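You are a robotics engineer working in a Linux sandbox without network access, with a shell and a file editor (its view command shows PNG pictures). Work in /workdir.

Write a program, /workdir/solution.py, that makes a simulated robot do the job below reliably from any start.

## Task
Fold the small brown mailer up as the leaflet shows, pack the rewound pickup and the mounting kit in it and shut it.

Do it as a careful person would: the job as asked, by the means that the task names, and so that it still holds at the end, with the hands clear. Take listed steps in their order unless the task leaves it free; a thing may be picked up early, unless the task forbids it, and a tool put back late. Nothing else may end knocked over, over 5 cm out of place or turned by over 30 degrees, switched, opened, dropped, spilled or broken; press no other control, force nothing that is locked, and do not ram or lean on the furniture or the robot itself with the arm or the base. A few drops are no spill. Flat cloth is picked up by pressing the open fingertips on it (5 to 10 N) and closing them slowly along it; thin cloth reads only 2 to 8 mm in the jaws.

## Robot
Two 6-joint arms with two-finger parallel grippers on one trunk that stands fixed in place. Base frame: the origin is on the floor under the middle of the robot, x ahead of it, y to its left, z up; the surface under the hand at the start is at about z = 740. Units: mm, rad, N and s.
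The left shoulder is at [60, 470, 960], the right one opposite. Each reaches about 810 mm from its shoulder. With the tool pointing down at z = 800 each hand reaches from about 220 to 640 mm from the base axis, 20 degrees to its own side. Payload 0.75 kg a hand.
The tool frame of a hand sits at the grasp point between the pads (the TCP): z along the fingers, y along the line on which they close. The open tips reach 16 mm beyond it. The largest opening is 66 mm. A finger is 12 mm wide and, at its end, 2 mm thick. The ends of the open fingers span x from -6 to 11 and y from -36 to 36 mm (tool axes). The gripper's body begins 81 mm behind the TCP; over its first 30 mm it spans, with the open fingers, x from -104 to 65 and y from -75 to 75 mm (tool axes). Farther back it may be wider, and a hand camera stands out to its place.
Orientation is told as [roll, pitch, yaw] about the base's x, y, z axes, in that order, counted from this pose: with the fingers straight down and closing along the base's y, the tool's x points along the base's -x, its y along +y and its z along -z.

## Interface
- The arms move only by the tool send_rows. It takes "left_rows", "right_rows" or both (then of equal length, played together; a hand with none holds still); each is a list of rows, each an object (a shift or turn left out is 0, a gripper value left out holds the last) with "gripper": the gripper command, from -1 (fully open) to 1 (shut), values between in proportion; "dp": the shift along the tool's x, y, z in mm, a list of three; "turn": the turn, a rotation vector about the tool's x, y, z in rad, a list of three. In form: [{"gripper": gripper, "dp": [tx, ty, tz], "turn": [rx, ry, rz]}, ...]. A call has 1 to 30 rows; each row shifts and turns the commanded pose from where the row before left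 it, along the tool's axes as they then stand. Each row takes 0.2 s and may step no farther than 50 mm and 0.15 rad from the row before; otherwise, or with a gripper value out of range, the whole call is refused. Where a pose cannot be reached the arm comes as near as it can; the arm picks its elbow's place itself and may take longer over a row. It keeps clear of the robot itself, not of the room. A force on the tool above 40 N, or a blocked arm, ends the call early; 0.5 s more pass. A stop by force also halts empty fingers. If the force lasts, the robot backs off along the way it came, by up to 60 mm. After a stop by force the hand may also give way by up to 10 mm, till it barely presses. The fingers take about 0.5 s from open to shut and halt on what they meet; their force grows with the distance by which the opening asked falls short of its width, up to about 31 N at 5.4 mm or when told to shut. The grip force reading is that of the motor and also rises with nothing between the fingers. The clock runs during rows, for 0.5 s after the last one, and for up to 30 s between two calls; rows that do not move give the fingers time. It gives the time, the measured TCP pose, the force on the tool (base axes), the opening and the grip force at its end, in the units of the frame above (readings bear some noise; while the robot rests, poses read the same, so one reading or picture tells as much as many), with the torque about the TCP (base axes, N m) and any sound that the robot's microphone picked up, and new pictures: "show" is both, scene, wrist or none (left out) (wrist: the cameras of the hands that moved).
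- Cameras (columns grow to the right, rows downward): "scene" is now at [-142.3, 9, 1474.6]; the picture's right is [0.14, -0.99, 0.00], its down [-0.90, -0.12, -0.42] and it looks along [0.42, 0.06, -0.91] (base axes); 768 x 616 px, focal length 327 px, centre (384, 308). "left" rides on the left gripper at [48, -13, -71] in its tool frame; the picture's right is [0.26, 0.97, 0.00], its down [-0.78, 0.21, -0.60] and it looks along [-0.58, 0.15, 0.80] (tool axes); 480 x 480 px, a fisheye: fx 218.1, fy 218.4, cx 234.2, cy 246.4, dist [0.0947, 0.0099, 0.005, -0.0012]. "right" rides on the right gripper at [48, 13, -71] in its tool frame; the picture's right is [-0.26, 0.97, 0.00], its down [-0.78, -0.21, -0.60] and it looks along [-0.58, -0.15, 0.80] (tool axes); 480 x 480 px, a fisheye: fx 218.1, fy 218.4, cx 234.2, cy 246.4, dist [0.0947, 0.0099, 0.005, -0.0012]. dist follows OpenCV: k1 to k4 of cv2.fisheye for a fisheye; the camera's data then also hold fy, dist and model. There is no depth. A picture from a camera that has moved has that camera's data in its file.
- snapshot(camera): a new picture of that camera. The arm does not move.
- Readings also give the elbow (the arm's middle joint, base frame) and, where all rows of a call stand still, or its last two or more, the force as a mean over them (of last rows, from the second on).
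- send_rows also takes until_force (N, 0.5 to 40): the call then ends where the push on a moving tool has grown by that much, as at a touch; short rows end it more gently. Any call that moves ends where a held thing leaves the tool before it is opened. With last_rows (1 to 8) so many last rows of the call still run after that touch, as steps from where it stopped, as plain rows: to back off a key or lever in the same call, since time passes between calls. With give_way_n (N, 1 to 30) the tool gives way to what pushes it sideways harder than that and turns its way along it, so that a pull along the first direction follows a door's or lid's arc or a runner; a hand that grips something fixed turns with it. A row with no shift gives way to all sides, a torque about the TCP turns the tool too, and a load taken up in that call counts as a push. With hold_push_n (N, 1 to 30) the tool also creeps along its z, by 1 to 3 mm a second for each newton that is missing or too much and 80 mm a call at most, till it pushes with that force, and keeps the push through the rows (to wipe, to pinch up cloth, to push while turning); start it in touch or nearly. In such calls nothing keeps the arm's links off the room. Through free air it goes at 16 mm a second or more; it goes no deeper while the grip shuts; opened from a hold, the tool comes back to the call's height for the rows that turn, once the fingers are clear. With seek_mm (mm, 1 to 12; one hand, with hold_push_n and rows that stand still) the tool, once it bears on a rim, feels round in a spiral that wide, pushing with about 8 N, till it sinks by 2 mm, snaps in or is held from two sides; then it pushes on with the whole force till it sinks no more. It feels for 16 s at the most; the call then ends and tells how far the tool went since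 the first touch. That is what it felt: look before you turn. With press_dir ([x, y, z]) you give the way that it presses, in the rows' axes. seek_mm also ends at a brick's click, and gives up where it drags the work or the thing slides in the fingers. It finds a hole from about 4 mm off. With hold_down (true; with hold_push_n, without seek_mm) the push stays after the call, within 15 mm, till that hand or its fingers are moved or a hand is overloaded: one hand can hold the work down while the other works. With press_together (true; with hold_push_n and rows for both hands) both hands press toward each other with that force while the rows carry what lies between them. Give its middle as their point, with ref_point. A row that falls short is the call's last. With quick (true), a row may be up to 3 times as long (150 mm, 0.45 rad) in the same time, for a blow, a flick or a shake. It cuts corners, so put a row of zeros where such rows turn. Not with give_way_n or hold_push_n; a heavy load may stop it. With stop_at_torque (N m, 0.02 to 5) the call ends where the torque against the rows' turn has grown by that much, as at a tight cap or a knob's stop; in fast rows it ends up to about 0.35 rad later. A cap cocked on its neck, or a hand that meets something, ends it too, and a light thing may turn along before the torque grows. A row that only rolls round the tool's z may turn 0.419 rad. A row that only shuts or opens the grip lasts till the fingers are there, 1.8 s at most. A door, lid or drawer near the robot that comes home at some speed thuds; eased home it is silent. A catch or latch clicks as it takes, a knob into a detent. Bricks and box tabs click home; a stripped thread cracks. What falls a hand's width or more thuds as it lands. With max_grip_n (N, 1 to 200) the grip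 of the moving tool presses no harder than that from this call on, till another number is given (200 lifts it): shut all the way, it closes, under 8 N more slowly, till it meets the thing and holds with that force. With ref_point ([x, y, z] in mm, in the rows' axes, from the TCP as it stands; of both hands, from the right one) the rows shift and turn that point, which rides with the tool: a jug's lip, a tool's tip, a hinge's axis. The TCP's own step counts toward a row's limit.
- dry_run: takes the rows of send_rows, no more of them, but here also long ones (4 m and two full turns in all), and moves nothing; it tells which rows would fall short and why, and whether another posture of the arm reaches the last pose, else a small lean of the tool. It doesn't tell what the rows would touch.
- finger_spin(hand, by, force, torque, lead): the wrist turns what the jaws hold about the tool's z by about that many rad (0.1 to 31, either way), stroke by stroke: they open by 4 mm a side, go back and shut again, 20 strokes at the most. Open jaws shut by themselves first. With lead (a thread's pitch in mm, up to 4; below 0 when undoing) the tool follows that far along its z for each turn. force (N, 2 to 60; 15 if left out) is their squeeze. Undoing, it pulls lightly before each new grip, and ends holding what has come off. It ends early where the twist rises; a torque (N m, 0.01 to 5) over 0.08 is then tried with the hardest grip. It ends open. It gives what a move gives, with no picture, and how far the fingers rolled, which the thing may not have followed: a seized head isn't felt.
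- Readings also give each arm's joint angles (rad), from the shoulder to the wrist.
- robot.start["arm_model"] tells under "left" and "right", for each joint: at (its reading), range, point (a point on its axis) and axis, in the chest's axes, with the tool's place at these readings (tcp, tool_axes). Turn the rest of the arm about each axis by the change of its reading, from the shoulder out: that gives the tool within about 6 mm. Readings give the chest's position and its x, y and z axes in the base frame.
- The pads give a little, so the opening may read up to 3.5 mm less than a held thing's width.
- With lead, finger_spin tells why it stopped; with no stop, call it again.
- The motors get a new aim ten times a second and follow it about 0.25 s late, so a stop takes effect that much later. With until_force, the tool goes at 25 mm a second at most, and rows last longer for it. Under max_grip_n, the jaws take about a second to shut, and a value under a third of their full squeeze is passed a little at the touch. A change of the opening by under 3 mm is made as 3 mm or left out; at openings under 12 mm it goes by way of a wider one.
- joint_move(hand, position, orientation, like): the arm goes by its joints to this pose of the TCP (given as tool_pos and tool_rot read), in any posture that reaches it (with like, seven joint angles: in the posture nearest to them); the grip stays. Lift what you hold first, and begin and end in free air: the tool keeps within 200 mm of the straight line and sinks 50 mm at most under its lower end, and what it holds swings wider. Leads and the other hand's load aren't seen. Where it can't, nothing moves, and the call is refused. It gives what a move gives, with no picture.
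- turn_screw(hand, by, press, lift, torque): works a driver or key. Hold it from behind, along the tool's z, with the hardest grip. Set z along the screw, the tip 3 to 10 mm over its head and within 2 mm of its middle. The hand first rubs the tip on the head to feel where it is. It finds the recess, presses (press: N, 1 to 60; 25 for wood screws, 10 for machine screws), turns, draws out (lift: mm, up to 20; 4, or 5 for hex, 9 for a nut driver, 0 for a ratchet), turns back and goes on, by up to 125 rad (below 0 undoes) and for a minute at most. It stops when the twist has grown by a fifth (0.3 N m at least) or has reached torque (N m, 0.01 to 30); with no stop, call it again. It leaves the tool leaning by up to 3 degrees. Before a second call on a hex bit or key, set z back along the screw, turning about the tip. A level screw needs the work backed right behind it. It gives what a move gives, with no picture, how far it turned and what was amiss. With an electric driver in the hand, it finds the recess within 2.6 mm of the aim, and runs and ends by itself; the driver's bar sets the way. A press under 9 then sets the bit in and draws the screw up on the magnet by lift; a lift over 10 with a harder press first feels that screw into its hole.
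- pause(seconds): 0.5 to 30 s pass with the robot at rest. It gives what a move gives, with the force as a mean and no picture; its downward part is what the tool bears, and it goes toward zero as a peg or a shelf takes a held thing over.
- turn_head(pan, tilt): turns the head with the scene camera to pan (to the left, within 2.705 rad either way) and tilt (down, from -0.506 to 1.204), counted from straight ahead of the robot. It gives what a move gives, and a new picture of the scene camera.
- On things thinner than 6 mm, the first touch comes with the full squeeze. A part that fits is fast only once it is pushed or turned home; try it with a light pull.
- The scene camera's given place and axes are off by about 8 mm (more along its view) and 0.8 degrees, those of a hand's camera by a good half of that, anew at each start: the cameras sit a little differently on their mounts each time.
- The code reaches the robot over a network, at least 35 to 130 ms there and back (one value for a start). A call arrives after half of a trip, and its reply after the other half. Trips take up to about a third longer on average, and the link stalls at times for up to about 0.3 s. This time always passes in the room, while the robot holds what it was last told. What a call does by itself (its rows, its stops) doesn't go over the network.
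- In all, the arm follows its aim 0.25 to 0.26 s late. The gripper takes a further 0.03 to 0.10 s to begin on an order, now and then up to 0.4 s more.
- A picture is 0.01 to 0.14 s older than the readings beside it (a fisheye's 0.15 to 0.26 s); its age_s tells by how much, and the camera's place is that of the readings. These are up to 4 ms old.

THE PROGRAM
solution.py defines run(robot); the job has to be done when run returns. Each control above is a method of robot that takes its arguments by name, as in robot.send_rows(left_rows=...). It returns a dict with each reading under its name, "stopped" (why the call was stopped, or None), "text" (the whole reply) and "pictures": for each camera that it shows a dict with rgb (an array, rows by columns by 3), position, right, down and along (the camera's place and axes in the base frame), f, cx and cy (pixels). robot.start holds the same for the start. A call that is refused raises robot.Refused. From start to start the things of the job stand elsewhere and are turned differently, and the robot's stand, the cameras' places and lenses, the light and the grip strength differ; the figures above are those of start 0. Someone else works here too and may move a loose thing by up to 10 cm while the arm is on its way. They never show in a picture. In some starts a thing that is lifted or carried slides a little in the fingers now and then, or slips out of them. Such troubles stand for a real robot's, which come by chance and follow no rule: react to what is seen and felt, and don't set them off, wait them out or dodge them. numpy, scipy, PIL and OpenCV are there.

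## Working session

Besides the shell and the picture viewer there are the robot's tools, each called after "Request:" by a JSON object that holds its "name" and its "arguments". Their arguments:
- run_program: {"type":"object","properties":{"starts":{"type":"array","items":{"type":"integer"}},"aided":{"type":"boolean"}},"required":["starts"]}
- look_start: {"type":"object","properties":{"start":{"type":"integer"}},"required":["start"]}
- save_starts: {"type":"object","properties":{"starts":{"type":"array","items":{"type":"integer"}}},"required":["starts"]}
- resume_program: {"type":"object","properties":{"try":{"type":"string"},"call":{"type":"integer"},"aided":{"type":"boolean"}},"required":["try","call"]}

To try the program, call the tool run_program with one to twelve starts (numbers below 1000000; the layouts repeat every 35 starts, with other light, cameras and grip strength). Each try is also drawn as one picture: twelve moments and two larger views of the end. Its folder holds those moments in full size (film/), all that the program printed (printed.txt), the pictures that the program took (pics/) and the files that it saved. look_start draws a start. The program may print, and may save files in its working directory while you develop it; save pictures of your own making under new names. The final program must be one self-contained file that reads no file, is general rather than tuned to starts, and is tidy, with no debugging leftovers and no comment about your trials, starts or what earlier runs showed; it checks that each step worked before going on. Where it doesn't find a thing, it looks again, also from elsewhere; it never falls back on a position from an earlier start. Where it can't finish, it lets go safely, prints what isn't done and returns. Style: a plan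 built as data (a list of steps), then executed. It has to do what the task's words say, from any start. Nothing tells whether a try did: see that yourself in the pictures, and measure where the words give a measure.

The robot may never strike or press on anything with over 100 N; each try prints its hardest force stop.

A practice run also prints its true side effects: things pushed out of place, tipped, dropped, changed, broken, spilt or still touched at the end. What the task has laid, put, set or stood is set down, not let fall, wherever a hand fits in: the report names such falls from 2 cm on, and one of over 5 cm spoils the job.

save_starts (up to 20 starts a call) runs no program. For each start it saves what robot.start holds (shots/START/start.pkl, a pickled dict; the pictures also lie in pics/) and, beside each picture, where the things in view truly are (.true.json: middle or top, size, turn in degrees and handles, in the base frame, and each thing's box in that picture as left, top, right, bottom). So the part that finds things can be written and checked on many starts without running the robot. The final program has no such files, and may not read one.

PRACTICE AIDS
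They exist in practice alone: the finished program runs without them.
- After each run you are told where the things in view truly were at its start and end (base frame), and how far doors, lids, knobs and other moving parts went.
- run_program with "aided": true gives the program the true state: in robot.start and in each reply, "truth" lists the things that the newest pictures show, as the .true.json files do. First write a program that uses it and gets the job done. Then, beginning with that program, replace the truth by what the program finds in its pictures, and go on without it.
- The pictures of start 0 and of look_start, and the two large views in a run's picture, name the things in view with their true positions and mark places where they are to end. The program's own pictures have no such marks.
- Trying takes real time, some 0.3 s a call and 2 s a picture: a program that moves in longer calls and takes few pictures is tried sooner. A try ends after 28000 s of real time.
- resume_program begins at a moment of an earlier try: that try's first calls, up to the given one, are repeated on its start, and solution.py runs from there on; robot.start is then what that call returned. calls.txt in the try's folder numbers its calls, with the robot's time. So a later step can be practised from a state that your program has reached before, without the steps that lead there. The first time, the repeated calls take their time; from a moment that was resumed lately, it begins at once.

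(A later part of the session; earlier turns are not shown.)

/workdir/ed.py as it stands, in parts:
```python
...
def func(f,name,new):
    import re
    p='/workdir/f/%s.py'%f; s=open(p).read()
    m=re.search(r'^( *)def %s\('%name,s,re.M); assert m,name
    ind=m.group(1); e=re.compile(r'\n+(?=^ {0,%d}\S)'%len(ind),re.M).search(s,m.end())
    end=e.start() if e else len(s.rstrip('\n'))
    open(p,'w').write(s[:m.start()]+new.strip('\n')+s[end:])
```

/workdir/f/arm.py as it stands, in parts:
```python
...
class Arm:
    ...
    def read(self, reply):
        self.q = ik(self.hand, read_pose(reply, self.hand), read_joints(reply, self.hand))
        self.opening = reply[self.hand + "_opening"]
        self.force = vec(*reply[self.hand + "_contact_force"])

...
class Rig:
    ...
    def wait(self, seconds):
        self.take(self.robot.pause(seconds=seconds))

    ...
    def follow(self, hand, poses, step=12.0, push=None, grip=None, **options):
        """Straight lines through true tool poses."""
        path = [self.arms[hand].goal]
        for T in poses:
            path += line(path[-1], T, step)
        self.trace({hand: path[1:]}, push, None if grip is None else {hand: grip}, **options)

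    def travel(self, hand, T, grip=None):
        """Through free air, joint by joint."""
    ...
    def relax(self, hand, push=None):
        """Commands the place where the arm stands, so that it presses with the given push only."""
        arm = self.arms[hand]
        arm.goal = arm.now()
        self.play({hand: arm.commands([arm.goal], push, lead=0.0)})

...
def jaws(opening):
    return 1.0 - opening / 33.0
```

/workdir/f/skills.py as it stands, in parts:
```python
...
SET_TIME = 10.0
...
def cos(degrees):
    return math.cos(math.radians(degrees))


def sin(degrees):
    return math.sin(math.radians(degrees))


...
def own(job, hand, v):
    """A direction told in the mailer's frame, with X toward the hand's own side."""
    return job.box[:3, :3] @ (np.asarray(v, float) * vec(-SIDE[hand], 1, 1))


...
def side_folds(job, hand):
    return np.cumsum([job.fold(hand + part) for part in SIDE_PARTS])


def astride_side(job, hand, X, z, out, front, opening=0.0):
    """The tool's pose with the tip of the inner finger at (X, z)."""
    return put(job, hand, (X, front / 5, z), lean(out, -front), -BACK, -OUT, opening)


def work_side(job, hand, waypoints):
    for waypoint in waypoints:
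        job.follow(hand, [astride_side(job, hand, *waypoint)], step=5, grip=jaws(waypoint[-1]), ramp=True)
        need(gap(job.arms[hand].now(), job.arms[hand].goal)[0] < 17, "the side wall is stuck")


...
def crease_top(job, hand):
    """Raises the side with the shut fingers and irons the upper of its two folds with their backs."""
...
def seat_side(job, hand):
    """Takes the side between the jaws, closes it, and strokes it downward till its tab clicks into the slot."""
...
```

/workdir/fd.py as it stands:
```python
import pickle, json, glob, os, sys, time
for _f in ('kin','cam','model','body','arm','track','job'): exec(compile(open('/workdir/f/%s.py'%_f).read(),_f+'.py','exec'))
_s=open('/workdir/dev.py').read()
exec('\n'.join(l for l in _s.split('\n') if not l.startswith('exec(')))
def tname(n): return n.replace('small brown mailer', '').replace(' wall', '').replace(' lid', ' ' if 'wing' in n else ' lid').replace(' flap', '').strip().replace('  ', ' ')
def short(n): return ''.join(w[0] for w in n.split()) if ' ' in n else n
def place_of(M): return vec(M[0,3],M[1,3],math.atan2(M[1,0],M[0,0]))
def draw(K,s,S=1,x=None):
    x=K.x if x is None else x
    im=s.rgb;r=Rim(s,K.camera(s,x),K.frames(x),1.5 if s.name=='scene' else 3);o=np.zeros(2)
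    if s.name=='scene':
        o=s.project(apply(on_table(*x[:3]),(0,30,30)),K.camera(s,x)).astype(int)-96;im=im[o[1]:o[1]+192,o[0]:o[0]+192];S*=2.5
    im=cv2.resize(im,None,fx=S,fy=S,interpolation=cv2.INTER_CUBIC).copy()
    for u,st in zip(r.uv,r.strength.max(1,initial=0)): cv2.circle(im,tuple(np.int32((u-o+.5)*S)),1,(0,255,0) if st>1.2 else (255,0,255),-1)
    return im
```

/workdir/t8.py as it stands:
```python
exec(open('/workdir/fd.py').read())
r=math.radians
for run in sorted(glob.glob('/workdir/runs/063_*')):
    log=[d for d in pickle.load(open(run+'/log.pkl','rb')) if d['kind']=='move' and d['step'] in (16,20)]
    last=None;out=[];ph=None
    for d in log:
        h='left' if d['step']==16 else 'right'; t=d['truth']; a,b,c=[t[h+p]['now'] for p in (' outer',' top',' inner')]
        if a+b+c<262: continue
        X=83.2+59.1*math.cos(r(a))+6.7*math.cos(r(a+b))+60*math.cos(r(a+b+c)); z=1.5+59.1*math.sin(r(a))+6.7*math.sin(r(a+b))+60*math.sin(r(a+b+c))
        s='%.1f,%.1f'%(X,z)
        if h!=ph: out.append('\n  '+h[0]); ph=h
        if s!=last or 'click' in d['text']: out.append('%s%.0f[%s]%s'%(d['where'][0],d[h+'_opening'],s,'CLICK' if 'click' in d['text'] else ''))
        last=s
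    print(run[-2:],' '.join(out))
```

```bash
cd /workdir; cat runs/064_start36/out.txt | cut -c1-170 | head -150
```

```text
-- 16 roll and lock the left side from call 370 t 650.4
  371 crease_top:7 l at -234 -1 49 err -0 -0 -2 F 1 4 4 op 0 | | 392 10 -91 
  372 crease_top:8 l at -204 -1 10 err -0 0 -2 F -4 -9 6 op 0 | | 392 10 -91 
  373 crease_top:9 l at -145 -0 34 err -3 1 -4 F -6 -4 -7 op 0 | li=51 lo=24 lt=5 | 392 10 -91 
  374 crease_top:13 l at -99 5 65 err 6 3 11 F -12 -8 16 op 0 | front=85 lbe=88 lfe=88 lo=84 | 394 6 -92 
  375 crease_top:14 l at -89 6 65 err 12 3 11 F -18 -3 21 op 0 | lbe=105 lfe=103 li=43 lo=91 lt=13 | 394 6 -92 
  376 crease_top:15 | lbe=110 lfe=107 | 394 6 -92 
  377 crease_top:16 l at -95 -6 64 err -1 -0 -4 F 2 4 3 op 0 | lbe=88 lfe=88 li=37 lo=82 lt=2 | 394 6 -92 
  378 crease_top:17 l at -84 -2 45 err -8 -4 -19 F -16 -9 7 op 0 | back=84 lbe=105 lfe=104 lo=92 | 391 1 -89 
  379 crease_top:18 l at -90 -8 27 err -6 -5 -18 F 1 3 4 op 0 | lbe=88 lfe=88 lo=80 | 391 1 -89 
  380 crease_top:19 | lo=73 | 391 1 -89 
  381 crease_top:20 l at -134 3 78 err 1 1 -2 F 7 11 -8 op 0 | lbe=85 lo=51 | 391 1 -89 
  382 seat_side:3 l at -137 2 82 err 2 -0 -1 F -2 -2 -8 op 40 | lo=56 | 391 1 -89 
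  383 work_side:2 l at -118 2 53 err 1 -1 3 F -10 -11 9 op 40 | lo=76 | 391 1 -89 
  384 work_side:2 l at -101 2 56 err 1 -1 2 F -3 -1 -4 op 40 | lbe=90 lo=90 | 391 1 -89 
  385 work_side:2 l at -97 10 58 err -8 7 -0 F -11 -2 -2 op 39 | lbe=121 lfe=121 lo=93 lt=10 | 391 1 -89 
  386 work_side:2 l at -88 15 59 err -6 12 4 F -17 -5 10 op 36 | lbe=142 lfe=142 li=41 lt=57 | 391 1 -89 
  387 work_side:2 l at -81 15 59 err 0 10 13 F -11 -5 13 op 36 | lfe=138 li=33 lt=68 | 391 0 -89 
  388 work_side:2 l at -71 14 57 err 11 8 24 F -14 -8 22 op 36 | lbe=137 li=47 lt=58 | 391 0 -89 
XX 388 the side wall is stuck
  389 run:12 | li=52 lt=55 | 391 0 -89 
  393 stand_down:8 l at -70 14 58 err 1 0 1 F -5 -3 2 op 36 | back=81 lbe=129 lfe=118 | 391 0 -89 
  394 stand_down:9 l at -69 13 57 err 2 -1 0 F -2 -1 1 op 44 | lbe=89 lfe=89 lo=89 | 391 0 -89 
  395 stand_down:10 l at -82 -16 140 err -0 -2 -0 F 13 10 -3 op 44 | lfe=85 li=38 lt=35 | 391 0 -89 
  397 let_go:15 r at 105 3 60 err -0 3 -3 F -7 11 -10 op 30 | lbe=85 lo=54 | 391 0 -89 
  399 ready:5 l at -201 -4 119 err 1 2 -1 F 8 12 -4 op 44 | | 391 0 -89 
L 402 view_side:7 sl share 0.95 off -0.7 -0.5 -0.1° lt 41/35~8
L 404 steady:6 s share 0.95 off -0.8 -0.9 -0.1°
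  405 station:24 l at -140 -2 29 err 0 -1 -1 F -7 -9 6 op 0 | | 391 0 -89 
  406 station:24 r at 139 -1 30 err -1 0 -0 F 2 0 -8 op 0 | | 391 0 -89 
L 410 station:25 slr share 0.97 off -0.6 -0.9 0.0°
  411 station:27 r at 141 1 5 err 1 2 3 F 7 -10 9 op 0 | | 391 1 -89 
  412 station:29 r at 140 -1 5 err 4 6 2 F 11 -7 14 op 0 | | 390 21 -90 
  413 station:30 r at 144 -2 49 err 0 1 -1 F -8 11 -9 op 0 | | 390 21 -91 
L 417 station:32 slr share 0.97 off -0.6 -1.1 0.0° li 42/38~4
  418 ready:5 l at -191 -10 121 err -1 1 1 F 8 11 -4 op 0 | | 390 21 -91 
  419 ready:5 r at 190 -10 120 err 1 1 -0 F -1 -0 -9 op 0 | | 390 21 -91 
  420 hold_down:11 r at 152 -1 32 err 1 0 -0 F -2 3 5 op 61 | | 390 21 -91 
L 423 hold_down:12 sl share 0.96 off -0.5 -1.1 -0.0°
  424 hold_down:13 r at 134 -0 7 err -0 1 1 F 8 -10 9 op 61 | | 390 22 -91 
  425 hold_down:15 r at 134 1 7 err -0 0 -0 F -4 6 17 op 61 | | 391 22 -91 
  426 ready:5 l at -193 -17 119 err -3 -3 -1 F -3 -4 2 op 0 | | 391 22 -91 
  428 let_go:15 r at 144 -1 26 err 1 -3 -2 F -7 10 -9 op 61 | | 389 21 -91 
  429 hold_down:11 r at 86 -3 30 err -1 -4 -1 F 8 -10 6 op 30 | | 389 21 -91 
L 432 hold_down:12 sl share 0.96 off -0.9 -1.3 0.2°
  433 hold_down:13 r at 67 -1 8 err -1 -0 2 F 9 -10 8 op 30 | | 389 21 -91 
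  434 hold_down:15 r at 67 -0 7 err 0 1 -0 F -2 2 19 op 30 | | 389 21 -91 
  435 seat_side:3 l at -128 -1 84 err 1 1 0 F -7 -10 3 op 40 | | 389 21 -91 
  436 work_side:2 l at -111 -1 53 err -1 1 3 F -8 -9 6 op 40 | li=54 lt=55 | 389 21 -91 
  437 work_side:2 l at -94 0 56 err -1 1 2 F -3 -1 -6 op 40 | li=52 lo=67 | 389 21 -91 
  438 work_side:2 l at -80 1 61 err -1 1 3 F -2 -1 -5 op 37 | li=49 lo=77 lt=47 | 389 21 -91 
  439 work_side:2 l at -74 2 57 err -2 1 2 F -9 -9 5 op 37 | lbe=88 lfe=88 lo=83 lt=53 | 389 21 -91 
  440 work_side:2 l at -71 2 49 err 0 1 3 F -11 -11 4 op 37 | li=59 lt=63 | 389 21 -91 
  441 work_side:2 l at -71 3 37 err 1 1 4 F -11 -8 4 op 37 | li=74 lo=87 lt=66 | 389 21 -91 
  442 work_side:2 l at -70 5 21 err 2 2 4 F -9 -6 5 op 37 | li=80 lt=73 | 389 21 -91 
!! 443 seat_side:7 stopped in row 2 (left hand): the held thing left the tool; the commanded pose is now the measured one []
  443 seat_side:7 l at -80 5 20 err 1 0 3 F -4 -3 -1 op 14 | li=110 lt=68 | 388 19 -91 
!! 444 recover:12 stopped in row 1 (left hand): the held thing left the tool; the commanded pose is now the measured one []
  444 recover:12 r at 66 0 8 err 0 1 -0 F 4 -5 2 op 30 | | 388 19 -91 
  445 recover:12 l at -80 5 20 err 2 0 3 F -4 -3 0 op 14 | | 388 19 -91 
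  446 recover:12 r at 68 -0 7 err 1 1 -0 F -7 6 16 op 30 | | 388 21 -91 
  447 seat_side:7 l at -79 4 18 err 0 -1 1 F 7 4 2 op 14 | | 388 21 -91 
  448 seat_side:8 l at -79 4 18 err 1 -1 1 F 7 3 -0 op 8 | li=114 lo=90 | 388 21 -91 
  449 seat_side:10 l at -79 5 13 err 2 -0 5 F 2 -2 29 op 8 | | 388 21 -91 
  450 seat_side:11 l at -79 3 17 err 1 -2 -0 F -2 -2 -8 op 21 | li=110 lt=63 | 388 21 -91 
  451 seat_side:7 l at -78 4 19 err 1 -1 2 F -9 -9 2 op 14 | | 388 21 -91 
  452 seat_side:8 l at -80 4 19 err 1 -0 2 F 3 1 2 op 8 | li=115 | 389 21 -91 
  453 seat_side:10 l at -79 5 10 err 2 1 2 F 6 2 22 op 8 | lt=66 | 389 21 -91 
  454 seat_side:11 l at -81 3 17 err -1 -1 -0 F -2 -1 -9 op 20 | li=112 | 389 21 -91 
  455 seat_side:7 l at -79 3 19 err 0 -1 1 F -11 -7 4 op 14 | | 389 21 -91 
  456 seat_side:8 l at -79 3 19 err 2 -1 1 F 11 5 1 op 9 | li=115 | 389 21 -91 
  457 seat_side:10 l at -80 1 6 err 2 -3 -2 F 12 4 21 op 9 | | 389 21 -91 
  458 seat_side:11 l at -81 3 18 err -1 -0 0 F -2 -2 -10 op 20 | li=112 lt=64 | 389 21 -91 
  459 seat_side:14 l at -82 4 80 err -1 0 0 F 7 6 -7 op 24 | lbe=85 lfe=85 li=68 lo=54 lt=38 | 389 21 -91 
  460 ready:5 l at -191 -12 122 err -0 -0 2 F 7 12 -4 op 24 | | 389 21 -91 
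L 463 view_side:7 sl share 0.96 off -0.6 -1.5 0.0° li 59/68~8 lt 48/38~8
XX 463 the side's tab didn't click into its slot
  469 let_go:15 r at 118 -1 63 err -2 0 -1 F -8 10 -9 op 30 | | 389 21 -91 
L 473 view_side:7 sl share 0.96 off -0.4 -1.6 0.3° li 58/68~8 lt 49/38~8
L 475 steady:6 s share 0.96 off -0.4 -1.5 0.2° li 59/68~7 lt 49/38~7
  476 ready:5 l at -189 -12 121 err 1 0 1 F 2 8 -4 op 24 | | 389 21 -91 
  477 ready:5 r at 188 -9 119 err -1 1 -1 F 1 -1 -8 op 30 | | 389 20 -91 
  478 hold_down:11 r at 151 -1 32 err 0 0 1 F -2 3 4 op 61 | | 389 20 -91 
L 481 hold_down:12 sl share 0.95 off -0.5 -1.1 0.3° li 60/68~5 lt 46/38~5
  482 hold_down:13 r at 133 -1 7 err -1 -0 1 F 7 -8 8 op 61 | | 389 21 -91 
  483 hold_down:15 r at 133 -1 7 err 0 0 -0 F -2 5 18 op 61 | | 389 21 -91 
  484 ready:5 l at -191 -16 119 err -2 -3 -1 F -3 -7 1 op 24 | | 389 21 -91 
  486 let_go:15 r at 142 -2 26 err -1 -1 -2 F -8 10 -10 op 61 | | 389 20 -91 
  487 hold_down:11 r at 88 -3 30 err 0 -3 -0 F 7 -9 6 op 30 | | 389 20 -91 
L 490 hold_down:12 sl share 0.95 off -0.1 -1.4 0.2° li 59/68~4 lt 48/38~4
  491 hold_down:13 r at 68 -2 8 err -1 -1 1 F 10 -9 8 op 30 | | 389 20 -91 
  492 hold_down:15 r at 68 -1 7 err -1 1 -0 F -2 4 18 op 30 | | 389 20 -91 
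  493 seat_side:3 l at -129 -2 84 err -0 0 1 F -5 -9 4 op 40 | | 389 20 -91 
  494 work_side:2 l at -110 -2 53 err -2 -1 2 F -7 -10 5 op 40 | li=71 | 389 20 -91 
  495 work_side:2 l at -91 1 56 err 0 2 2 F 4 7 -6 op 40 | lo=61 | 389 20 -91 
  496 work_side:2 l at -79 -0 58 err -1 0 0 F -3 -1 -7 op 37 | li=68 lo=77 | 389 20 -91 
  497 work_side:2 l at -72 1 53 err -0 0 -1 F -10 -9 3 op 35 | lbe=88 lfe=89 li=72 lo=85 | 389 20 -91 
  498 work_side:2 l at -71 2 46 err -0 1 0 F -11 -10 3 op 35 | li=82 lt=47 | 389 20 -91 
  499 work_side:2 l at -70 2 33 err 1 -0 0 F -11 -9 4 op 35 | li=94 lt=51 | 389 20 -91 
  500 work_side:2 l at -70 4 17 err 1 0 0 F -12 -6 3 op 34 | li=100 lo=88 lt=56 | 389 20 -91 
  501 seat_side:7 l at -81 2 15 err 0 -0 -2 F 12 9 -7 op 12 | li=115 lt=64 | 389 19 -91 
  502 seat_side:8 l at -79 2 16 err 2 -2 -1 F 16 10 -3 op 8 | | 388 20 -91 
  503 seat_side:10 l at -80 3 12 err 2 -2 4 F -7 -8 28 op 8 | | 388 20 -91 
!! 504 seat_side:11 stopped in row 2 (left hand): the force on the tool passed its limit at 42 N (the readings are from after the stop); the []
  504 seat_side:11 l at -82 2 7 err -2 -3 -10 F -4 -3 3 op 20 | li=112 | 388 20 -91 
XX 504 a move was stopped: stopped in row 2 (left hand): the force on the tool passed its limit at 42 N (the readings are from after the stop); the commanded pose is now 
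  509 stand_down:8 l at -82 2 7 err 0 -0 0 F -5 -3 1 op 20 | | 388 20 -91 
  510 stand_down:9 l at -81 2 8 err 1 0 1 F -1 -1 0 op 28 | | 388 20 -91 
  511 stand_down:10 l at -70 -17 91 err -1 2 1 F 13 8 -5 op 28 | lbe=85 lfe=85 li=69 lo=54 lt=38 | 379 30 -88 
  513 let_go:15 r at 131 2 61 err -0 0 -2 F -7 10 -9 op 30 | | 379 30 -88 
XX GAVE UP
```

View /workdir/runs/064_start36/film.png

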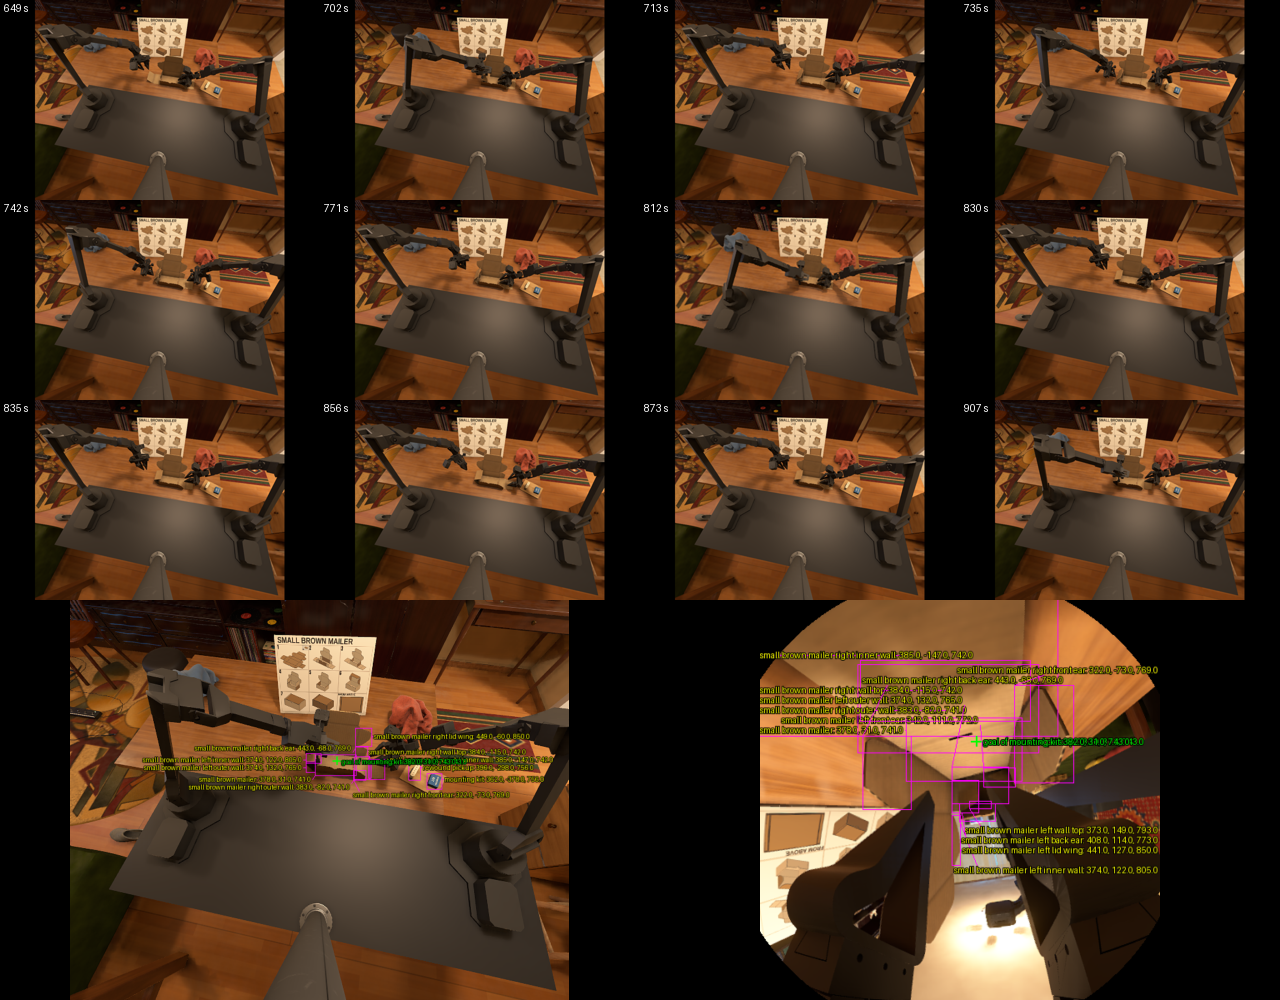

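```bash
cd /workdir; sed -i "s#runs/063_\*'#runs/%s_*'%sys.argv[1]#" t8.py; python3 t8.py 064; python3 t8.py 063 | cut -c1-900
```

```text
36 
  l s14[74.4,3.2] r14[73.9,3.3] r14[73.7,3.3] r14[71.3,3.7] s14[73.3,3.4] s8[76.9,3.3] s8[76.9,3.1] s21[69.7,4.2] s14[72.3,3.8] s8[76.9,3.5] s8[76.9,3.2] s20[72.8,3.7] s14[73.6,3.6] s9[76.9,3.4] s9[77.0,3.2] s20[72.6,3.8] s12[76.8,3.5] s8[76.9,3.5] s8[76.9,3.3] s20[74.4,3.4] r20[74.3,3.4] s20[74.1,3.5] s28[69.4,4.2]
35 
  l w13[70.7,3.2] s9[76.9,1.7]CLICK s24[75.8,1.8] 
  r w12[75.8,1.8]CLICK w12[76.1,1.7] s24[75.7,1.7]
37 
  l w14[69.3,3.2] s9[77.0,1.7]CLICK s24[75.8,1.8] 
  r w12[75.6,2.9] r12[75.7,3.0] w12[75.5,2.9] s9[77.0,2.4] s24[75.7,2.4] s24[75.8,2.3] r24[76.2,2.3] v24[76.4,2.3] p0[75.7,2.2] p0[75.8,1.5]CLICK p0[75.7,1.3]
39 
  l w14[69.1,3.2] s9[77.0,1.7]CLICK s24[75.8,1.8] 
  r s9[76.9,2.2] s24[75.8,1.9] s24[75.8,1.8] r24[76.1,1.8]CLICK r24[76.2,1.8]
41 
  l w11[75.3,3.0] r10[75.7,3.0] w13[76.2,1.7]CLICK s24[75.8,1.6] 
  r w12[74.0,4.5] r12[73.7,4.5] w12[74.1,4.5] s9[76.9,4.0] w18[70.8,5.3] w12[73.3,4.7] s9[76.9,3.9] w17[70.2,5.5] w11[74.7,4.4] r11[74.8,4.3] w11[75.0,4.3] s9[76.9,3.9]
43 
  l w15[68.0,3.2] s9[77.0,1.8]CLICK s24[75.8,1.9] 
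  r s10[74.6,2.9] w12[73.6,3.0] s9[76.9,2.1] s24[75.7,2.0] s24[75.8,1.9] r24[75.1,1.9] v24[74.9,1.9] p0[75.8,1.8]CLICK p0[75.7,1.4] p0[75.8,1.2] p0[75.7,1.2] p0[75.8,1.2]
45 
  l w13[77.0,1.7]CLICK r13[76.9,1.7] s24[75.9,1.7] 
  r w17[70.7,3.1] w10[75.2,2.9] r10[77.0,2.3] w13[75.8,2.0] s9[77.0,1.7]CLICK s24[75.8,1.8]
48 
  l w10[75.6,3.0] w13[75.5,3.0] s9[76.9,2.6] s24[75.5,3.0] s24[75.4,3.0] w16[70.4,3.2] w10[75.5,3.0] s9[77.0,2.7] s24[75.4,3.0] w16[70.5,3.2] w12[76.5,2.8] s9[77.0,2.7] s24[75.4,3.0]
49 
  l w12[73.1,3.1] s9[77.0,1.7]CLICK s24[75.8,1.8] s24[75.9,1.8]
50 
  l w12[75.8,1.9]CLICK w12[77.0,1.7] s24[75.7,1.7] 
  r s9[77.0,1.6]CLICK s24[75.7,1.7]
51 
  l w13[72.7,3.1] s9[77.0,2.5] s24[75.7,2.6] p0[75.8,1.7]CLICK p0[75.8,1.3] p0[75.7,1.3]
54 
  l w14[70.0,3.2] s10[75.5,3.0] w12[75.6,3.0] s9[76.9,2.7] s24[75.5,3.0] s24[75.4,3.0] v24[75.3,3.0] w16[69.4,3.2] w12[73.7,3.1] r12[74.4,3.0] w12[74.5,3.0] s9[76.9,2.5] s24[75.8,2.6] p0[75.8,1.8] p0[75.7,1.6]CLICK p0[75.8,1.3] 
  r s10[75.2,2.9]
79 
  l w18[72.7,3.1] w12[74.9,3.0] s9[77.0,2.8] s24[75.5,3.0] p0[74.9,3.0] p0[74.8,3.0] s18[74.7,3.0] l18[74.8,3.0] r18[74.6,3.0] r18[73.9,3.0] r18[73.6,3.0] l18[73.5,3.1] h18[73.4,3.1] w37[73.3,3.1] w23[73.2,3.1] w12[74.0,3.0] s9[77.0,2.8] s24[75.3,3.0] p0[74.8,3.0] p0[74.7,3.0] p0[74.6,3.0] 
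  r w15[70.9,5.4] w12[73.3,4.7] s9[76.9,4.0] w17[71.4,5.2] w13[74.1,4.6] s9[76.9,4.0] w18[69.8,5.5] w11[74.8,4.3] r11[75.1,4.3] w11[75.4,4.2] s9[76.9,3.9]
```

```bash
cd /workdir; for s in 35 41 48 51 79 54; do grep -A14 -E 'crease_top:6' runs/063_start$s/out.txt | grep -E 'work_side|crease_top:1[01]' | tail -n +3| awk -v s=$s '{print s, $0}' | cut -c1-120; done
```

```text
35   374 work_side:2 l at -80 -2 72 err -1 2 4 F -8 -12 9 op 0 | lo=90 | 391 8 -92 
35   375 work_side:2 l at -70 -1 69 err -0 4 7 F -10 -10 10 op 0 | lbe=93 lfe=94 li=40 lt=43 | 391 9 -92 
35   376 work_side:2 l at -66 0 64 err 1 4 6 F -8 -9 12 op 0 | lt=60 | 391 9 -92 
35   377 crease_top:10 l at -65 0 63 err 0 0 -1 F 4 4 12 op 0 | lbe=90 lfe=90 li=35 lt=69 | 391 9 -92 
35   378 crease_top:11 | li=26 lt=90 | 391 9 -92 
35   381 work_side:2 l at -111 -4 52 err -0 1 2 F -8 -9 5 op 40 | li=34 lt=74 | 391 9 -92 
35   382 work_side:2 l at -94 -3 56 err -0 1 1 F -2 -0 -7 op 40 | lo=64 lt=70 | 391 9 -92 
35   383 work_side:2 l at -81 -2 59 err -1 2 1 F -3 -1 -7 op 37 | lo=75 lt=64 | 391 9 -92 
35   466 work_side:2 r at 103 -3 66 err 2 -1 -2 F 8 -9 6 op 0 | ro=74 | 397 12 -92 
35   467 work_side:2 r at 87 -3 70 err 2 -0 -2 F 9 -10 6 op 0 | rbe=89 rfe=89 ro=87 | 397 12 -92 
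35   468 work_side:2 r at 81 -3 70 err 3 2 2 F 14 -14 12 op 0 | ro=90 rt=15 | 398 13 -91 
35   469 work_side:2 r at 75 -3 66 err 4 4 4 F 17 -11 13 op 0 | rt=67 | 399 14 -90 
35   470 work_side:2 r at 67 -5 64 err -0 2 6 F 12 -10 11 op 0 | ri=33 rt=71 | 399 14 -90 
35   471 crease_top:10 r at 67 -5 63 err 0 0 -1 F -2 3 12 op 0 | ri=28 rt=76 | 399 14 -90 
35   472 crease_top:11 | ri=25 rt=98 | 399 14 -90 
35   475 work_side:2 r at 111 -8 52 err 0 -1 1 F 8 -9 6 op 40 | ri=32 rt=78 | 399 14 -90 
35   476 work_side:2 r at 93 -8 54 err -0 -2 -1 F 4 -3 1 op 40 | ro=64 | 399 14 -90 
35   477 work_side:2 r at 82 -8 56 err 1 -2 -2 F 4 -3 -5 op 37 | ro=73 rt=73 | 399 14 -90 
41   366 work_side:2 l at -78 0 71 err -2 1 3 F -15 -11 13 op 0 | lbe=107 lfe=111 lo=92 lt=15 | 386 5 -90 
41   367 work_side:2 l at -72 0 66 err -2 4 4 F -10 -7 10 op 0 | lfe=114 li=40 lt=69 | 387 4 -91 
41   368 work_side:2 l at -65 -2 64 err 1 2 6 F -13 -11 13 op 0 | lbe=100 lfe=102 li=36 lt=74 | 387 4 -91 
41   369 crease_top:10 l at -64 -2 63 err 0 -0 -1 F -5 -7 14 op 0 | lbe=97 lfe=99 li=32 lt=87 | 387 4 -91 
41   370 crease_top:11 | lbe=92 lfe=92 lt=94 | 387 4 -91 
41   373 work_side:2 l at -110 -4 51 err 0 1 0 F -9 -10 5 op 40 | li=43 lt=71 | 387 4 -91 
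41   374 work_side:2 l at -93 -3 55 err 1 1 0 F -2 -0 -7 op 40 | lo=61 lt=68 | 387 4 -91 
41   375 work_side:2 l at -79 -3 57 err 1 -0 -1 F -1 -0 -8 op 37 | front=85 lfe=87 lo=76 lt=63 | 387 4 -91 
41   462 work_side:2 r at 101 1 68 err 1 1 -0 F 9 -10 6 op 0 | ro=75 | 386 20 -90 
41   463 work_side:2 r at 84 -0 72 err 0 0 0 F 7 -9 5 op 0 | rfe=89 ro=88 | 386 20 -90 
41   464 work_side:2 r at 78 0 71 err 2 1 3 F 15 -13 11 op 0 | rbe=90 ri=50 rt=16 | 387 21 -90 
41   465 work_side:2 r at 67 2 69 err -2 3 7 F 9 -10 10 op 0 | ri=72 rt=23 | 387 21 -90 
41   466 work_side:2 r at 62 1 67 err -3 3 9 F 10 -7 13 op 0 | ri=76 | 387 21 -90 
41   467 crease_top:10 r at 62 1 67 err 0 -0 -0 F 2 -1 13 op 0 | | 387 21 -90 
41   468 crease_top:11 | ri=74 rt=27 | 387 21 -90 
41   471 work_side:2 r at 108 -1 53 err -1 0 3 F 10 -10 9 op 40 | ri=88 ro=57 rt=25 | 387 21 -90 
41   472 work_side:2 r at 91 -1 55 err -1 -1 0 F 5 -4 -3 op 40 | ri=85 ro=73 | 387 21 -90 
41   473 work_side:2 r at 78 -1 59 err -1 -1 2 F 1 -1 -6 op 37 | rfe=89 ri=75 ro=85 rt=21 | 387 21 -90 
48   364 work_side:2 l at -79 3 71 err -2 3 3 F -12 -13 11 op 0 | lbe=101 lfe=98 lo=91 lt=10 | 388 9 -90 
48   365 work_side:2 l at -69 5 70 err -0 6 8 F -11 -10 12 op 0 | lbe=105 lfe=102 li=63 lt=28 | 388 9 -91 
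48   366 work_side:2 l at -65 5 66 err -0 6 8 F -11 -10 13 op 0 | lbe=98 lfe=96 li=60 lt=41 | 388 9 -91 
48   367 crease_top:10 l at -65 5 66 err 0 0 -0 F 2 4 11 op 0 | lbe=95 li=56 lt=45 | 388 9 -91 
48   368 crease_top:11 | lbe=89 lfe=89 li=46 lo=88 lt=65 | 388 9 -91 
48   371 work_side:2 l at -109 0 53 err -0 2 2 F -8 -11 6 op 40 | li=56 lt=55 | 388 9 -91 
48   372 work_side:2 l at -93 2 56 err -1 2 2 F -3 -1 -8 op 40 | li=54 lo=64 | 388 9 -91 
48   373 work_side:2 l at -80 2 59 err -1 2 1 F -3 -2 -6 op 37 | lbe=87 lfe=87 lo=76 lt=49 | 388 9 -91 
51   378 work_side:2 l at -77 0 72 err -1 2 4 F -8 -6 10 op 0 | lbe=92 lfe=92 li=47 lo=91 lt=11 | 390 10 -89 
51   379 work_side:2 l at -68 3 69 err 1 4 7 F -9 -7 10 op 0 | lbe=97 lfe=97 li=71 lt=21 | 390 9 -89 
51   380 work_side:2 l at -64 3 66 err 0 4 8 F -10 -8 13 op 0 | li=64 lt=37 | 390 9 -89 
51   381 crease_top:10 l at -64 3 66 err 0 -0 -0 F 3 3 13 op 0 | lbe=95 lfe=95 li=60 lt=41 | 390 9 -89 
51   382 crease_top:11 | lbe=89 lfe=89 li=50 lt=58 | 390 9 -89 
51   385 work_side:2 l at -109 -1 53 err -0 0 2 F -8 -8 7 op 40 | li=61 lt=50 | 390 9 -89 
51   386 work_side:2 l at -91 -1 57 err 1 -0 2 F -1 2 -5 op 40 | li=58 lo=65 | 390 9 -89 
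51   387 work_side:2 l at -79 -0 58 err -0 -0 1 F -2 2 -7 op 38 | lfe=87 lo=77 lt=45 | 390 9 -89 
51   479 work_side:2 r at 100 -1 69 err 0 2 1 F 7 -10 6 op 0 | ro=75 | 391 13 -88 
51   480 work_side:2 r at 83 -1 72 err -1 2 0 F 7 -10 5 op 0 | ro=88 | 391 13 -88 
51   481 work_side:2 r at 77 0 72 err 1 3 4 F 11 -12 11 op 0 | rbe=90 rfe=90 ri=41 rt=15 | 392 14 -88 
51   482 work_side:2 r at 67 1 69 err -2 5 7 F 7 -5 11 op 0 | ri=54 rt=34 | 392 15 -88 
51   483 work_side:2 r at 63 0 66 err -2 4 8 F 10 -9 10 op 0 | rt=47 | 392 15 -88 
51   484 crease_top:10 r at 64 0 65 err 0 0 -1 F 3 -3 13 op 0 | ri=49 rt=53 | 392 15 -88 
51   485 crease_top:11 | ri=36 rt=72 | 392 14 -88 
51   488 work_side:2 r at 107 -3 54 err -2 1 3 F 8 -10 6 op 40 | ri=46 rt=64 | 392 14 -88 
51   489 work_side:2 r at 90 -3 56 err -2 0 1 F 1 1 -6 op 40 | ro=65 rt=62 | 392 14 -88 
51   490 work_side:2 r at 77 -2 59 err -1 0 1 F 2 -1 -6 op 38 | ri=41 ro=79 rt=55 | 392 14 -88 
79   368 work_side:2 l at -83 -2 71 err 0 0 3 F -5 -7 8 op 0 | li=28 lo=89 | 383 10 -90 
79   369 work_side:2 l at -75 -2 69 err -0 1 7 F -13 -12 13 op 0 | lbe=99 lfe=106 lt=46 | 384 10 -90 
79   370 work_side:2 l at -73 -2 65 err -1 1 7 F -15 -12 13 op 0 | lt=78 | 384 10 -90 
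79   371 crease_top:10 l at -73 -3 64 err -1 -0 -1 F 1 5 12 op 0 | lbe=94 lfe=97 lt=84 | 384 10 -90 
79   372 crease_top:11 | lbe=89 lfe=89 lt=94 | 384 10 -90 
79   375 work_side:2 l at -116 -5 52 err -0 -1 2 F -8 -9 8 op 40 | li=32 lt=73 | 384 10 -90 
79   376 work_side:2 l at -98 -5 54 err 0 -2 -0 F -2 0 -8 op 40 | lo=65 | 384 10 -90 
79   377 work_side:2 l at -85 -4 59 err 0 -2 1 F -2 -1 -7 op 37 | lo=70 | 384 10 -90 
79   583 work_side:2 r at 101 -2 68 err 0 -1 -0 F 6 -7 4 op 0 | ro=74 | 391 20 -90 
79   584 work_side:2 r at 87 -2 71 err 2 -1 -1 F 8 -9 5 op 0 | rfe=89 ro=86 | 391 20 -90 
79   585 work_side:2 r at 79 -2 71 err 2 -1 3 F 13 -11 11 op 0 | rbe=91 ri=47 ro=90 rt=13 | 391 20 -90 
79   586 work_side:2 r at 69 -0 69 err -1 3 7 F 9 -8 11 op 0 | ri=74 rt=20 | 392 21 -90 
79   587 work_side:2 r at 64 -1 67 err -1 2 9 F 8 -8 12 op 0 | ri=80 | 392 21 -90 
79   588 crease_top:10 r at 64 -1 66 err -1 0 -0 F 0 1 14 op 0 | rt=23 | 392 21 -90 
79   589 crease_top:11 | ri=70 rt=31 | 392 21 -90 
79   592 work_side:2 r at 110 -3 52 err -0 0 2 F 8 -8 7 op 40 | ri=83 ro=55 rt=29 | 392 21 -90 
79   593 work_side:2 r at 93 -3 54 err 0 -1 -0 F 3 -2 -2 op 40 | ro=71 | 392 21 -90 
79   594 work_side:2 r at 79 -3 60 err -0 -1 2 F 2 0 -6 op 37 | rfe=89 ri=71 ro=83 rt=25 | 392 21 -90 
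54   351 work_side:2 l at -78 -0 72 err -2 0 4 F -11 -11 11 op 0 | lfe=90 li=42 lo=90 lt=9 | 400 10 -89 
54   352 work_side:2 l at -69 3 69 err -1 4 7 F -9 -8 12 op 0 | front=85 lbe=103 lfe=101 li=66 lt=24 | 400 10 -89 
54   353 work_side:2 l at -65 3 66 err -1 4 8 F -9 -8 12 op 0 | lbe=99 lfe=97 lt=37 | 400 10 -89 
54   354 crease_top:10 l at -65 3 66 err -0 0 -0 F 5 4 12 op 0 | lbe=90 lfe=90 li=59 lt=44 | 400 10 -89 
54   355 crease_top:11 | li=42 lo=85 lt=71 | 400 10 -89 
54   358 work_side:2 l at -110 -1 52 err -1 -1 1 F -7 -7 7 op 40 | li=54 lt=58 | 400 10 -89 
54   359 work_side:2 l at -93 -0 55 err -1 -1 0 F 2 5 -7 op 40 | lo=63 | 400 10 -89 
54   360 work_side:2 l at -79 -1 58 err -1 -1 -0 F 1 2 -6 op 37 | lfe=87 li=50 lo=76 lt=52 | 400 10 -89 
54   572 work_side:2 r at 100 -2 67 err 0 -0 -1 F 8 -9 4 op 0 | ro=76 | 410 21 -92 
54   573 work_side:2 r at 84 -2 71 err 0 0 -1 F 9 -10 6 op 0 | rbe=89 rfe=89 ro=88 | 410 21 -92 
54   574 work_side:2 r at 80 -2 71 err 2 3 3 F 16 -13 11 op 0 | rt=15 | 411 22 -91 
54   575 work_side:2 r at 70 -2 69 err -0 5 7 F 11 -9 11 op 0 | ri=48 rt=43 | 412 23 -91 
54   576 work_side:2 r at 65 -3 66 err -1 4 8 F 12 -10 11 op 0 | rt=53 | 412 23 -91 
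54   577 crease_top:10 r at 65 -3 65 err -1 0 -1 F -2 5 11 op 0 | ri=41 rt=64 | 412 23 -91 
54   578 crease_top:11 | ri=31 rt=79 | 412 23 -91 
54   581 work_side:2 r at 110 -7 51 err -1 -0 1 F 9 -10 6 op 40 | ri=44 ro=48 rt=69 | 412 23 -91 
54   582 work_side:2 r at 93 -6 55 err -1 -0 1 F 10 -9 4 op 40 | ro=64 rt=64 | 412 23 -91 
54   583 work_side:2 r at 80 -6 58 err 0 -1 -0 F 10 -10 4 op 37 | ri=42 ro=76 rt=60 | 412 23 -91 
```

```bash
cd /workdir
cat > e2.py <<'E'
exec(open('/workdir/ed.py').read())
func('skills','crease_top','''def crease_top(job, hand):
    """Raises the side with the shut fingers and presses their back on it, which sets the upper of its two folds."""
    P = lambda X, z, out: astride_side(job, hand, X, z, out, 0)
    outer, top, inner = side_folds(job, hand)
    if outer < 30:
        X = 89.2 + 59.1 * cos(outer) + 6.7 * cos(top) + 59 * cos(inner)
        z = max(59.1 * sin(outer) + 6.7 * sin(top) + 59 * sin(inner) - 23.5, 8)
        job.travel(hand, P(X + 30, z + 40, 40), grip=1)
        job.follow(hand, [P(X, z, 40)])
        job.follow(hand, [P(185, 13, 43), P(152, 19, 47), P(141, 42, 47), P(119, 62, 47), P(100, 68, 50)], step=7)
        job.follow(hand, [P(84, 72, 56)], step=5)
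    else:
        job.travel(hand, P(165, 70, 42), grip=1)
        job.follow(hand, [P(140, 30, 42), P(105, 50, 47), P(88, 60, 54)], step=7)
    work_side(job, hand, [(X, z, 58, 0, 0) for X, z in ((76, 68), (68, 62), (64, 58))])
    for inward, down in ((2, 15), (4, 27)):
        job.relax(hand, own(job, hand, (-inward, 0, -down)))
    job.wait(SET_TIME)
    job.follow(hand, [P(75, 72, 56), P(125, 80, 45)], step=8)
''')
func('skills','seat_side','''def seat_side(job, hand):
    """Takes the side between the jaws, stands it up and closes it, which brings its tab to the slot."""
    P = lambda *waypoint: astride_side(job, hand, *waypoint)
    job.travel(hand, P(112, 95, 35, 0, 40), grip=jaws(40))
    work_side(job, hand, [(92, 62, 35, 0, 40), (75, 66, 35, 3, 40), (62, 68, 32, 6, 38), (55, 62, 24, 10, 36),
                          (53, 50, 14, 14, 36), (53, 35, 6, 20, 36), (53, 14, 0, 26, 36)])
    for squeeze in (6, 14):
        job.follow(hand, [P(71, 20, -3, 26, 16)], step=4, grip=jaws(16), ramp=True)
        job.follow(hand, [P(75, 19, -3, 26, 10)], step=1, grip=1, rest=3, max_grip_n=squeeze)
        if not job.clicks:
            job.follow(hand, [P(75, 9, -3, 26, 10)], step=2)
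        job.follow(hand, [P(72, 10, -3, 26, 15)], step=1, grip=jaws(15), rest=3)
        if job.clicks:
            break
    job.follow(hand, [P(67, 14, 0, 26, 24), P(67, 80, 0, 26, 24)], step=10, grip=jaws(24), max_grip_n=200)
''')
E
cat ed.py; python3 e2.py; ./mk -r 059_start36 16 -s 17
```

```text
import sys
def sub(f,a,b,n=1):
    p='/workdir/f/%s.py'%f; s=open(p).read()
    assert s.count(a)>=1,('missing',a)
    assert n==0 or s.count(a)==n,('count',s.count(a),a)
    open(p,'w').write(s.replace(a,b))
def func(f,name,new):
    import re
    p='/workdir/f/%s.py'%f; s=open(p).read()
    m=re.search(r'^( *)def %s\('%name,s,re.M); assert m,name
    ind=m.group(1); e=re.compile(r'\n+(?=^ {0,%d}\S)'%len(ind),re.M).search(s,m.end())
    end=e.start() if e else len(s.rstrip('\n'))
    open(p,'w').write(s[:m.start()]+new.strip('\n')+s[end:])
resume 059_start36 367
```

Request:
{"name": "resume_program", "arguments": {"try": "059_start36", "call": 367, "aided": true}}

```text
start 36: the program ran to its end; ended at 710 s after 35 calls; force stops 0; side effects: parcel goods was pushed out of place; pickup mailer is still touched; picture: runs/065_start36/film.png
truly, at the start (base frame, mm): small brown mailer middle [354.0, 240.0, 741.0], turned -105.0 degrees; rewound pickup middle [405.0, -15.0, 756.0], turned 164.0 degrees; small brown mailer inside top [358.0, 239.0, 743.0], turned -105.0 degrees; mounting kit middle [383.0, -94.0, 756.0], turned 164.0 degrees; order board middle [393.0, -57.0, 744.0], turned 164.0 degrees; small brown mailer right inner wall middle [308.0, 68.0, 741.0], turned to -0.0 degrees (shut 90.0, open 0.0); small brown mailer right wall top middle [316.0, 99.0, 741.0], turned to -0.0 degrees (shut 90.0, open 0.0); small brown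 mailer right back ear middle [404.0, 121.0, 741.0], turned to 0.0 degrees (shut 90.0, open 0.0); small brown mailer right outer wall middle [325.0, 131.0, 741.0], turned to -0.0 degrees (shut 90.0, open 0.0); small brown mailer right lid wing middle [485.0, 108.0, 741.0], turned to 0.0 degrees (shut 90.0, open 0.0); small brown mailer right front ear middle [251.0, 162.0, 741.0], turned to -0.0 degrees (shut 90.0, open 0.0); small brown mailer left inner wall middle [400.0, 412.0, 741.0], turned to -0.0 degrees (shut 90.0, open 0.0); small brown mailer left wall top middle [391.0, 381.0, 741.0], turned to -0.0 degrees (shut 90.0, open 0.0); small brown mailer left outer wall middle [383.0, 349.0, 741.0], turned to -0.0 degrees (shut 90.0, open 0.0); small brown mailer left back ear middle [457.0, 318.0, 741.0], turned to 0.0 degrees (shut 90.0, open 0.0); small brown mailer left front ear middle [303.0, 359.0, 741.0], turned to -0.0 degrees (shut 90.0, open 0.0)
truly, at the end (base frame, mm): small brown mailer middle [393.0, 11.0, 741.0], turned -91.0 degrees; rewound pickup middle [396.0, -298.0, 756.0], turned 156.0 degrees; small brown mailer inside top [397.0, 11.0, 743.0], turned -91.0 degrees; mounting kit middle [362.0, -378.0, 756.0], turned 162.0 degrees; small brown mailer right outer wall middle [390.0, -102.0, 742.0], turned to 0.9 degrees (shut 90.0, open 0.0); small brown mailer right back ear middle [448.0, -92.0, 769.0], turned to -13.1 degrees (shut 90.0, open 0.0); small brown mailer right front ear middle [333.0, -89.0, 769.0], turned to -13.6 degrees (shut 90.0, open 0.0); small brown mailer right wall top middle [389.0, -135.0, 743.0], turned to 0.9 degrees (shut 90.0, open 0.0); small brown mailer back wall middle [445.0, 10.0, 771.0], turned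 to 88.3 degrees (shut 90.0, open 0.0); small brown mailer front wall middle [340.0, 12.0, 771.0], turned to 88.4 degrees (shut 90.0, open 0.0); small brown mailer right inner wall middle [388.0, -167.0, 744.0], turned to 0.1 degrees (shut 90.0, open 0.0); small brown mailer right lid wing middle [444.0, -84.0, 851.0], turned to 0.0 degrees (shut 90.0, open 0.0); small brown mailer left lid wing middle [448.0, 103.0, 851.0], turned to 1.4 degrees (shut 90.0, open 0.0); small brown mailer lid middle [446.0, 10.0, 850.0], turned to 1.1 degrees (shut 90.0, open 0.0); small brown mailer left wall top middle [395.0, 91.0, 801.0], turned to 79.6 degrees (shut 90.0, open 0.0); small brown mailer left inner wall middle [395.0, 87.0, 773.0], turned to 99.5 degrees (shut 90.0, open 0.0)
truly, parts that move: small brown mailer right inner wall turns from 90 (shut) to 0 (open) degrees: -0 at the start, -0 to 0.1 on the way, 0.1 at the end; small brown mailer right wall top turns from 90 (shut) to 0 (open) degrees: -0 at the start, -0 to 0.9 on the way, 0.9 at the end; small brown mailer right back ear turns from 90 (shut) to 0 (open) degrees: 0 at the start, -13.1 to 0 on the way, -13.1 at the end; small brown mailer right outer wall turns from 90 (shut) to 0 (open) degrees: -0 at the start, -0 to 1.5 on the way, 0.9 at the end; small brown mailer right lid wing turns from 90 (shut) to 0 (open) degrees: 0 at the start, 0 to 0 on the way, 0 at the end; small brown mailer right front ear turns from 90 (shut) to 0 (open) degrees: -0 at the start, -13.6 to -0 on the way, -13.6 at the end; small brown mailer left inner wall turns from 90 (shut) to 0 (open) degrees: -0 at the start, -0 to 109.4 on the way, 99.5 at the end; small brown mailer left wall top turns from 90 (shut) to 0 (open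) degrees: -0 at the start, -0 to 97 on the way, 79.6 at the end
```

```bash
cd /workdir; cat runs/065_start36/out.txt | cut -c1-170; python3 t8.py 065
```

```text
-- 16 roll and lock the left side from call 370 t 650.4
  371 crease_top:7 l at -235 -1 49 err -1 -0 -3 F 1 4 4 op 0 | | 392 10 -91 
  372 crease_top:8 l at -204 -2 10 err -0 -1 -2 F -4 -9 6 op 0 | | 392 10 -91 
  373 crease_top:9 l at -102 0 66 err -1 1 -2 F -5 -7 5 op 0 | front=85 lfe=87 lo=74 | 392 10 -91 
  374 crease_top:10 l at -85 0 70 err -0 1 -2 F -7 -11 7 op 0 | lbe=89 lo=88 | 392 10 -91 
  375 work_side:2 l at -79 0 70 err -2 1 2 F -13 -14 11 op 0 | lbe=109 lfe=106 li=40 lo=92 lt=12 | 392 10 -91 
  376 work_side:2 l at -74 1 66 err -3 4 4 F -15 -12 12 op 0 | lbe=119 lfe=112 lt=60 | 393 9 -91 
  377 work_side:2 l at -65 1 64 err 1 5 6 F -12 -12 12 op 0 | lbe=97 lfe=96 lt=65 | 394 9 -92 
  378 crease_top:16 l at -65 1 63 err 0 -0 -1 F -2 -5 15 op 0 | lbe=91 lfe=91 lt=79 | 394 9 -92 
  379 crease_top:16 l at -65 1 61 err -0 0 -2 F -6 -6 29 op 0 | lt=93 | 394 9 -92 
  380 crease_top:17 | lt=97 | 394 9 -92 
  381 crease_top:18 l at -128 -4 78 err 0 1 -2 F 6 12 -8 op 0 | lbe=85 lfe=85 lo=49 lt=57 | 394 9 -92 
  382 seat_side:3 l at -130 -5 82 err 1 -1 -2 F -2 -2 -8 op 40 | | 394 9 -92 
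  383 work_side:2 l at -111 -5 48 err -0 -0 -3 F -9 -11 7 op 40 | li=45 lt=73 | 394 9 -92 
  384 work_side:2 l at -95 -4 53 err -1 -1 -1 F -2 -2 -6 op 40 | lo=58 lt=69 | 394 9 -92 
  385 work_side:2 l at -82 -3 56 err -1 -1 -2 F -2 -2 -7 op 37 | li=42 lo=74 lt=64 | 394 9 -92 
  386 work_side:2 l at -75 -2 54 err -1 -1 -0 F -10 -9 5 op 37 | lbe=88 lfe=88 lo=81 lt=66 | 394 9 -92 
  387 work_side:2 l at -73 -2 47 err 0 -1 1 F -12 -10 4 op 34 | li=57 lo=83 lt=70 | 394 9 -92 
  388 work_side:2 l at -72 -1 32 err 1 -2 -1 F -12 -9 4 op 34 | li=66 lo=88 lt=82 | 394 9 -92 
  389 work_side:2 l at -73 1 12 err 1 -1 -2 F -12 -8 4 op 34 | lt=95 | 394 9 -92 
!! 390 seat_side:7 stopped in row 3 (left hand): the held thing left the tool; the commanded pose is now the measured one []
  390 seat_side:7 l at -77 -0 18 err 3 -3 -2 F -4 -2 -0 op 15 | li=102 lt=72 | 392 10 -91 1
  391 recover:12 r at 61 5 7 err -1 3 -0 F -4 8 17 op 30 | | 392 10 -91 1
  392 seat_side:7 l at -77 0 19 err 3 -3 -1 F -1 -5 -10 op 15 | | 392 10 -91 1
  393 seat_side:8 l at -79 1 19 err 2 -1 0 F 6 2 0 op 10 | li=109 lt=69 | 393 10 -91 1
!! 394 seat_side:10  ['heard: click']
  394 seat_side:10 l at -80 3 14 err 2 1 4 F -13 -12 10 op 10 | li=101 lo=90 lt=80 | 394 10 -92 
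  395 seat_side:11 l at -80 1 10 err 1 -1 -0 F -2 -1 -0 op 16 | front=88 | 394 10 -92 
  396 seat_side:14 l at -81 3 79 err -1 2 -1 F -2 -2 -8 op 24 | | 394 10 -92 
  397 ready:5 l at -191 -14 120 err -0 2 -0 F 8 12 -5 op 24 | | 394 10 -92 
L 400 roll_side:17 sl share 0.96 off -0.6 -1.0 0.1° li 96/100~2
-- END 402 t 709.4 kit 390 -22 16 0 kup 309 11 16 0
36 
  l s15[70.1,3.2] s15[70.2,3.2] s10[75.6,3.0] s10[76.9,1.8]CLICK s16[75.7,1.9]
```

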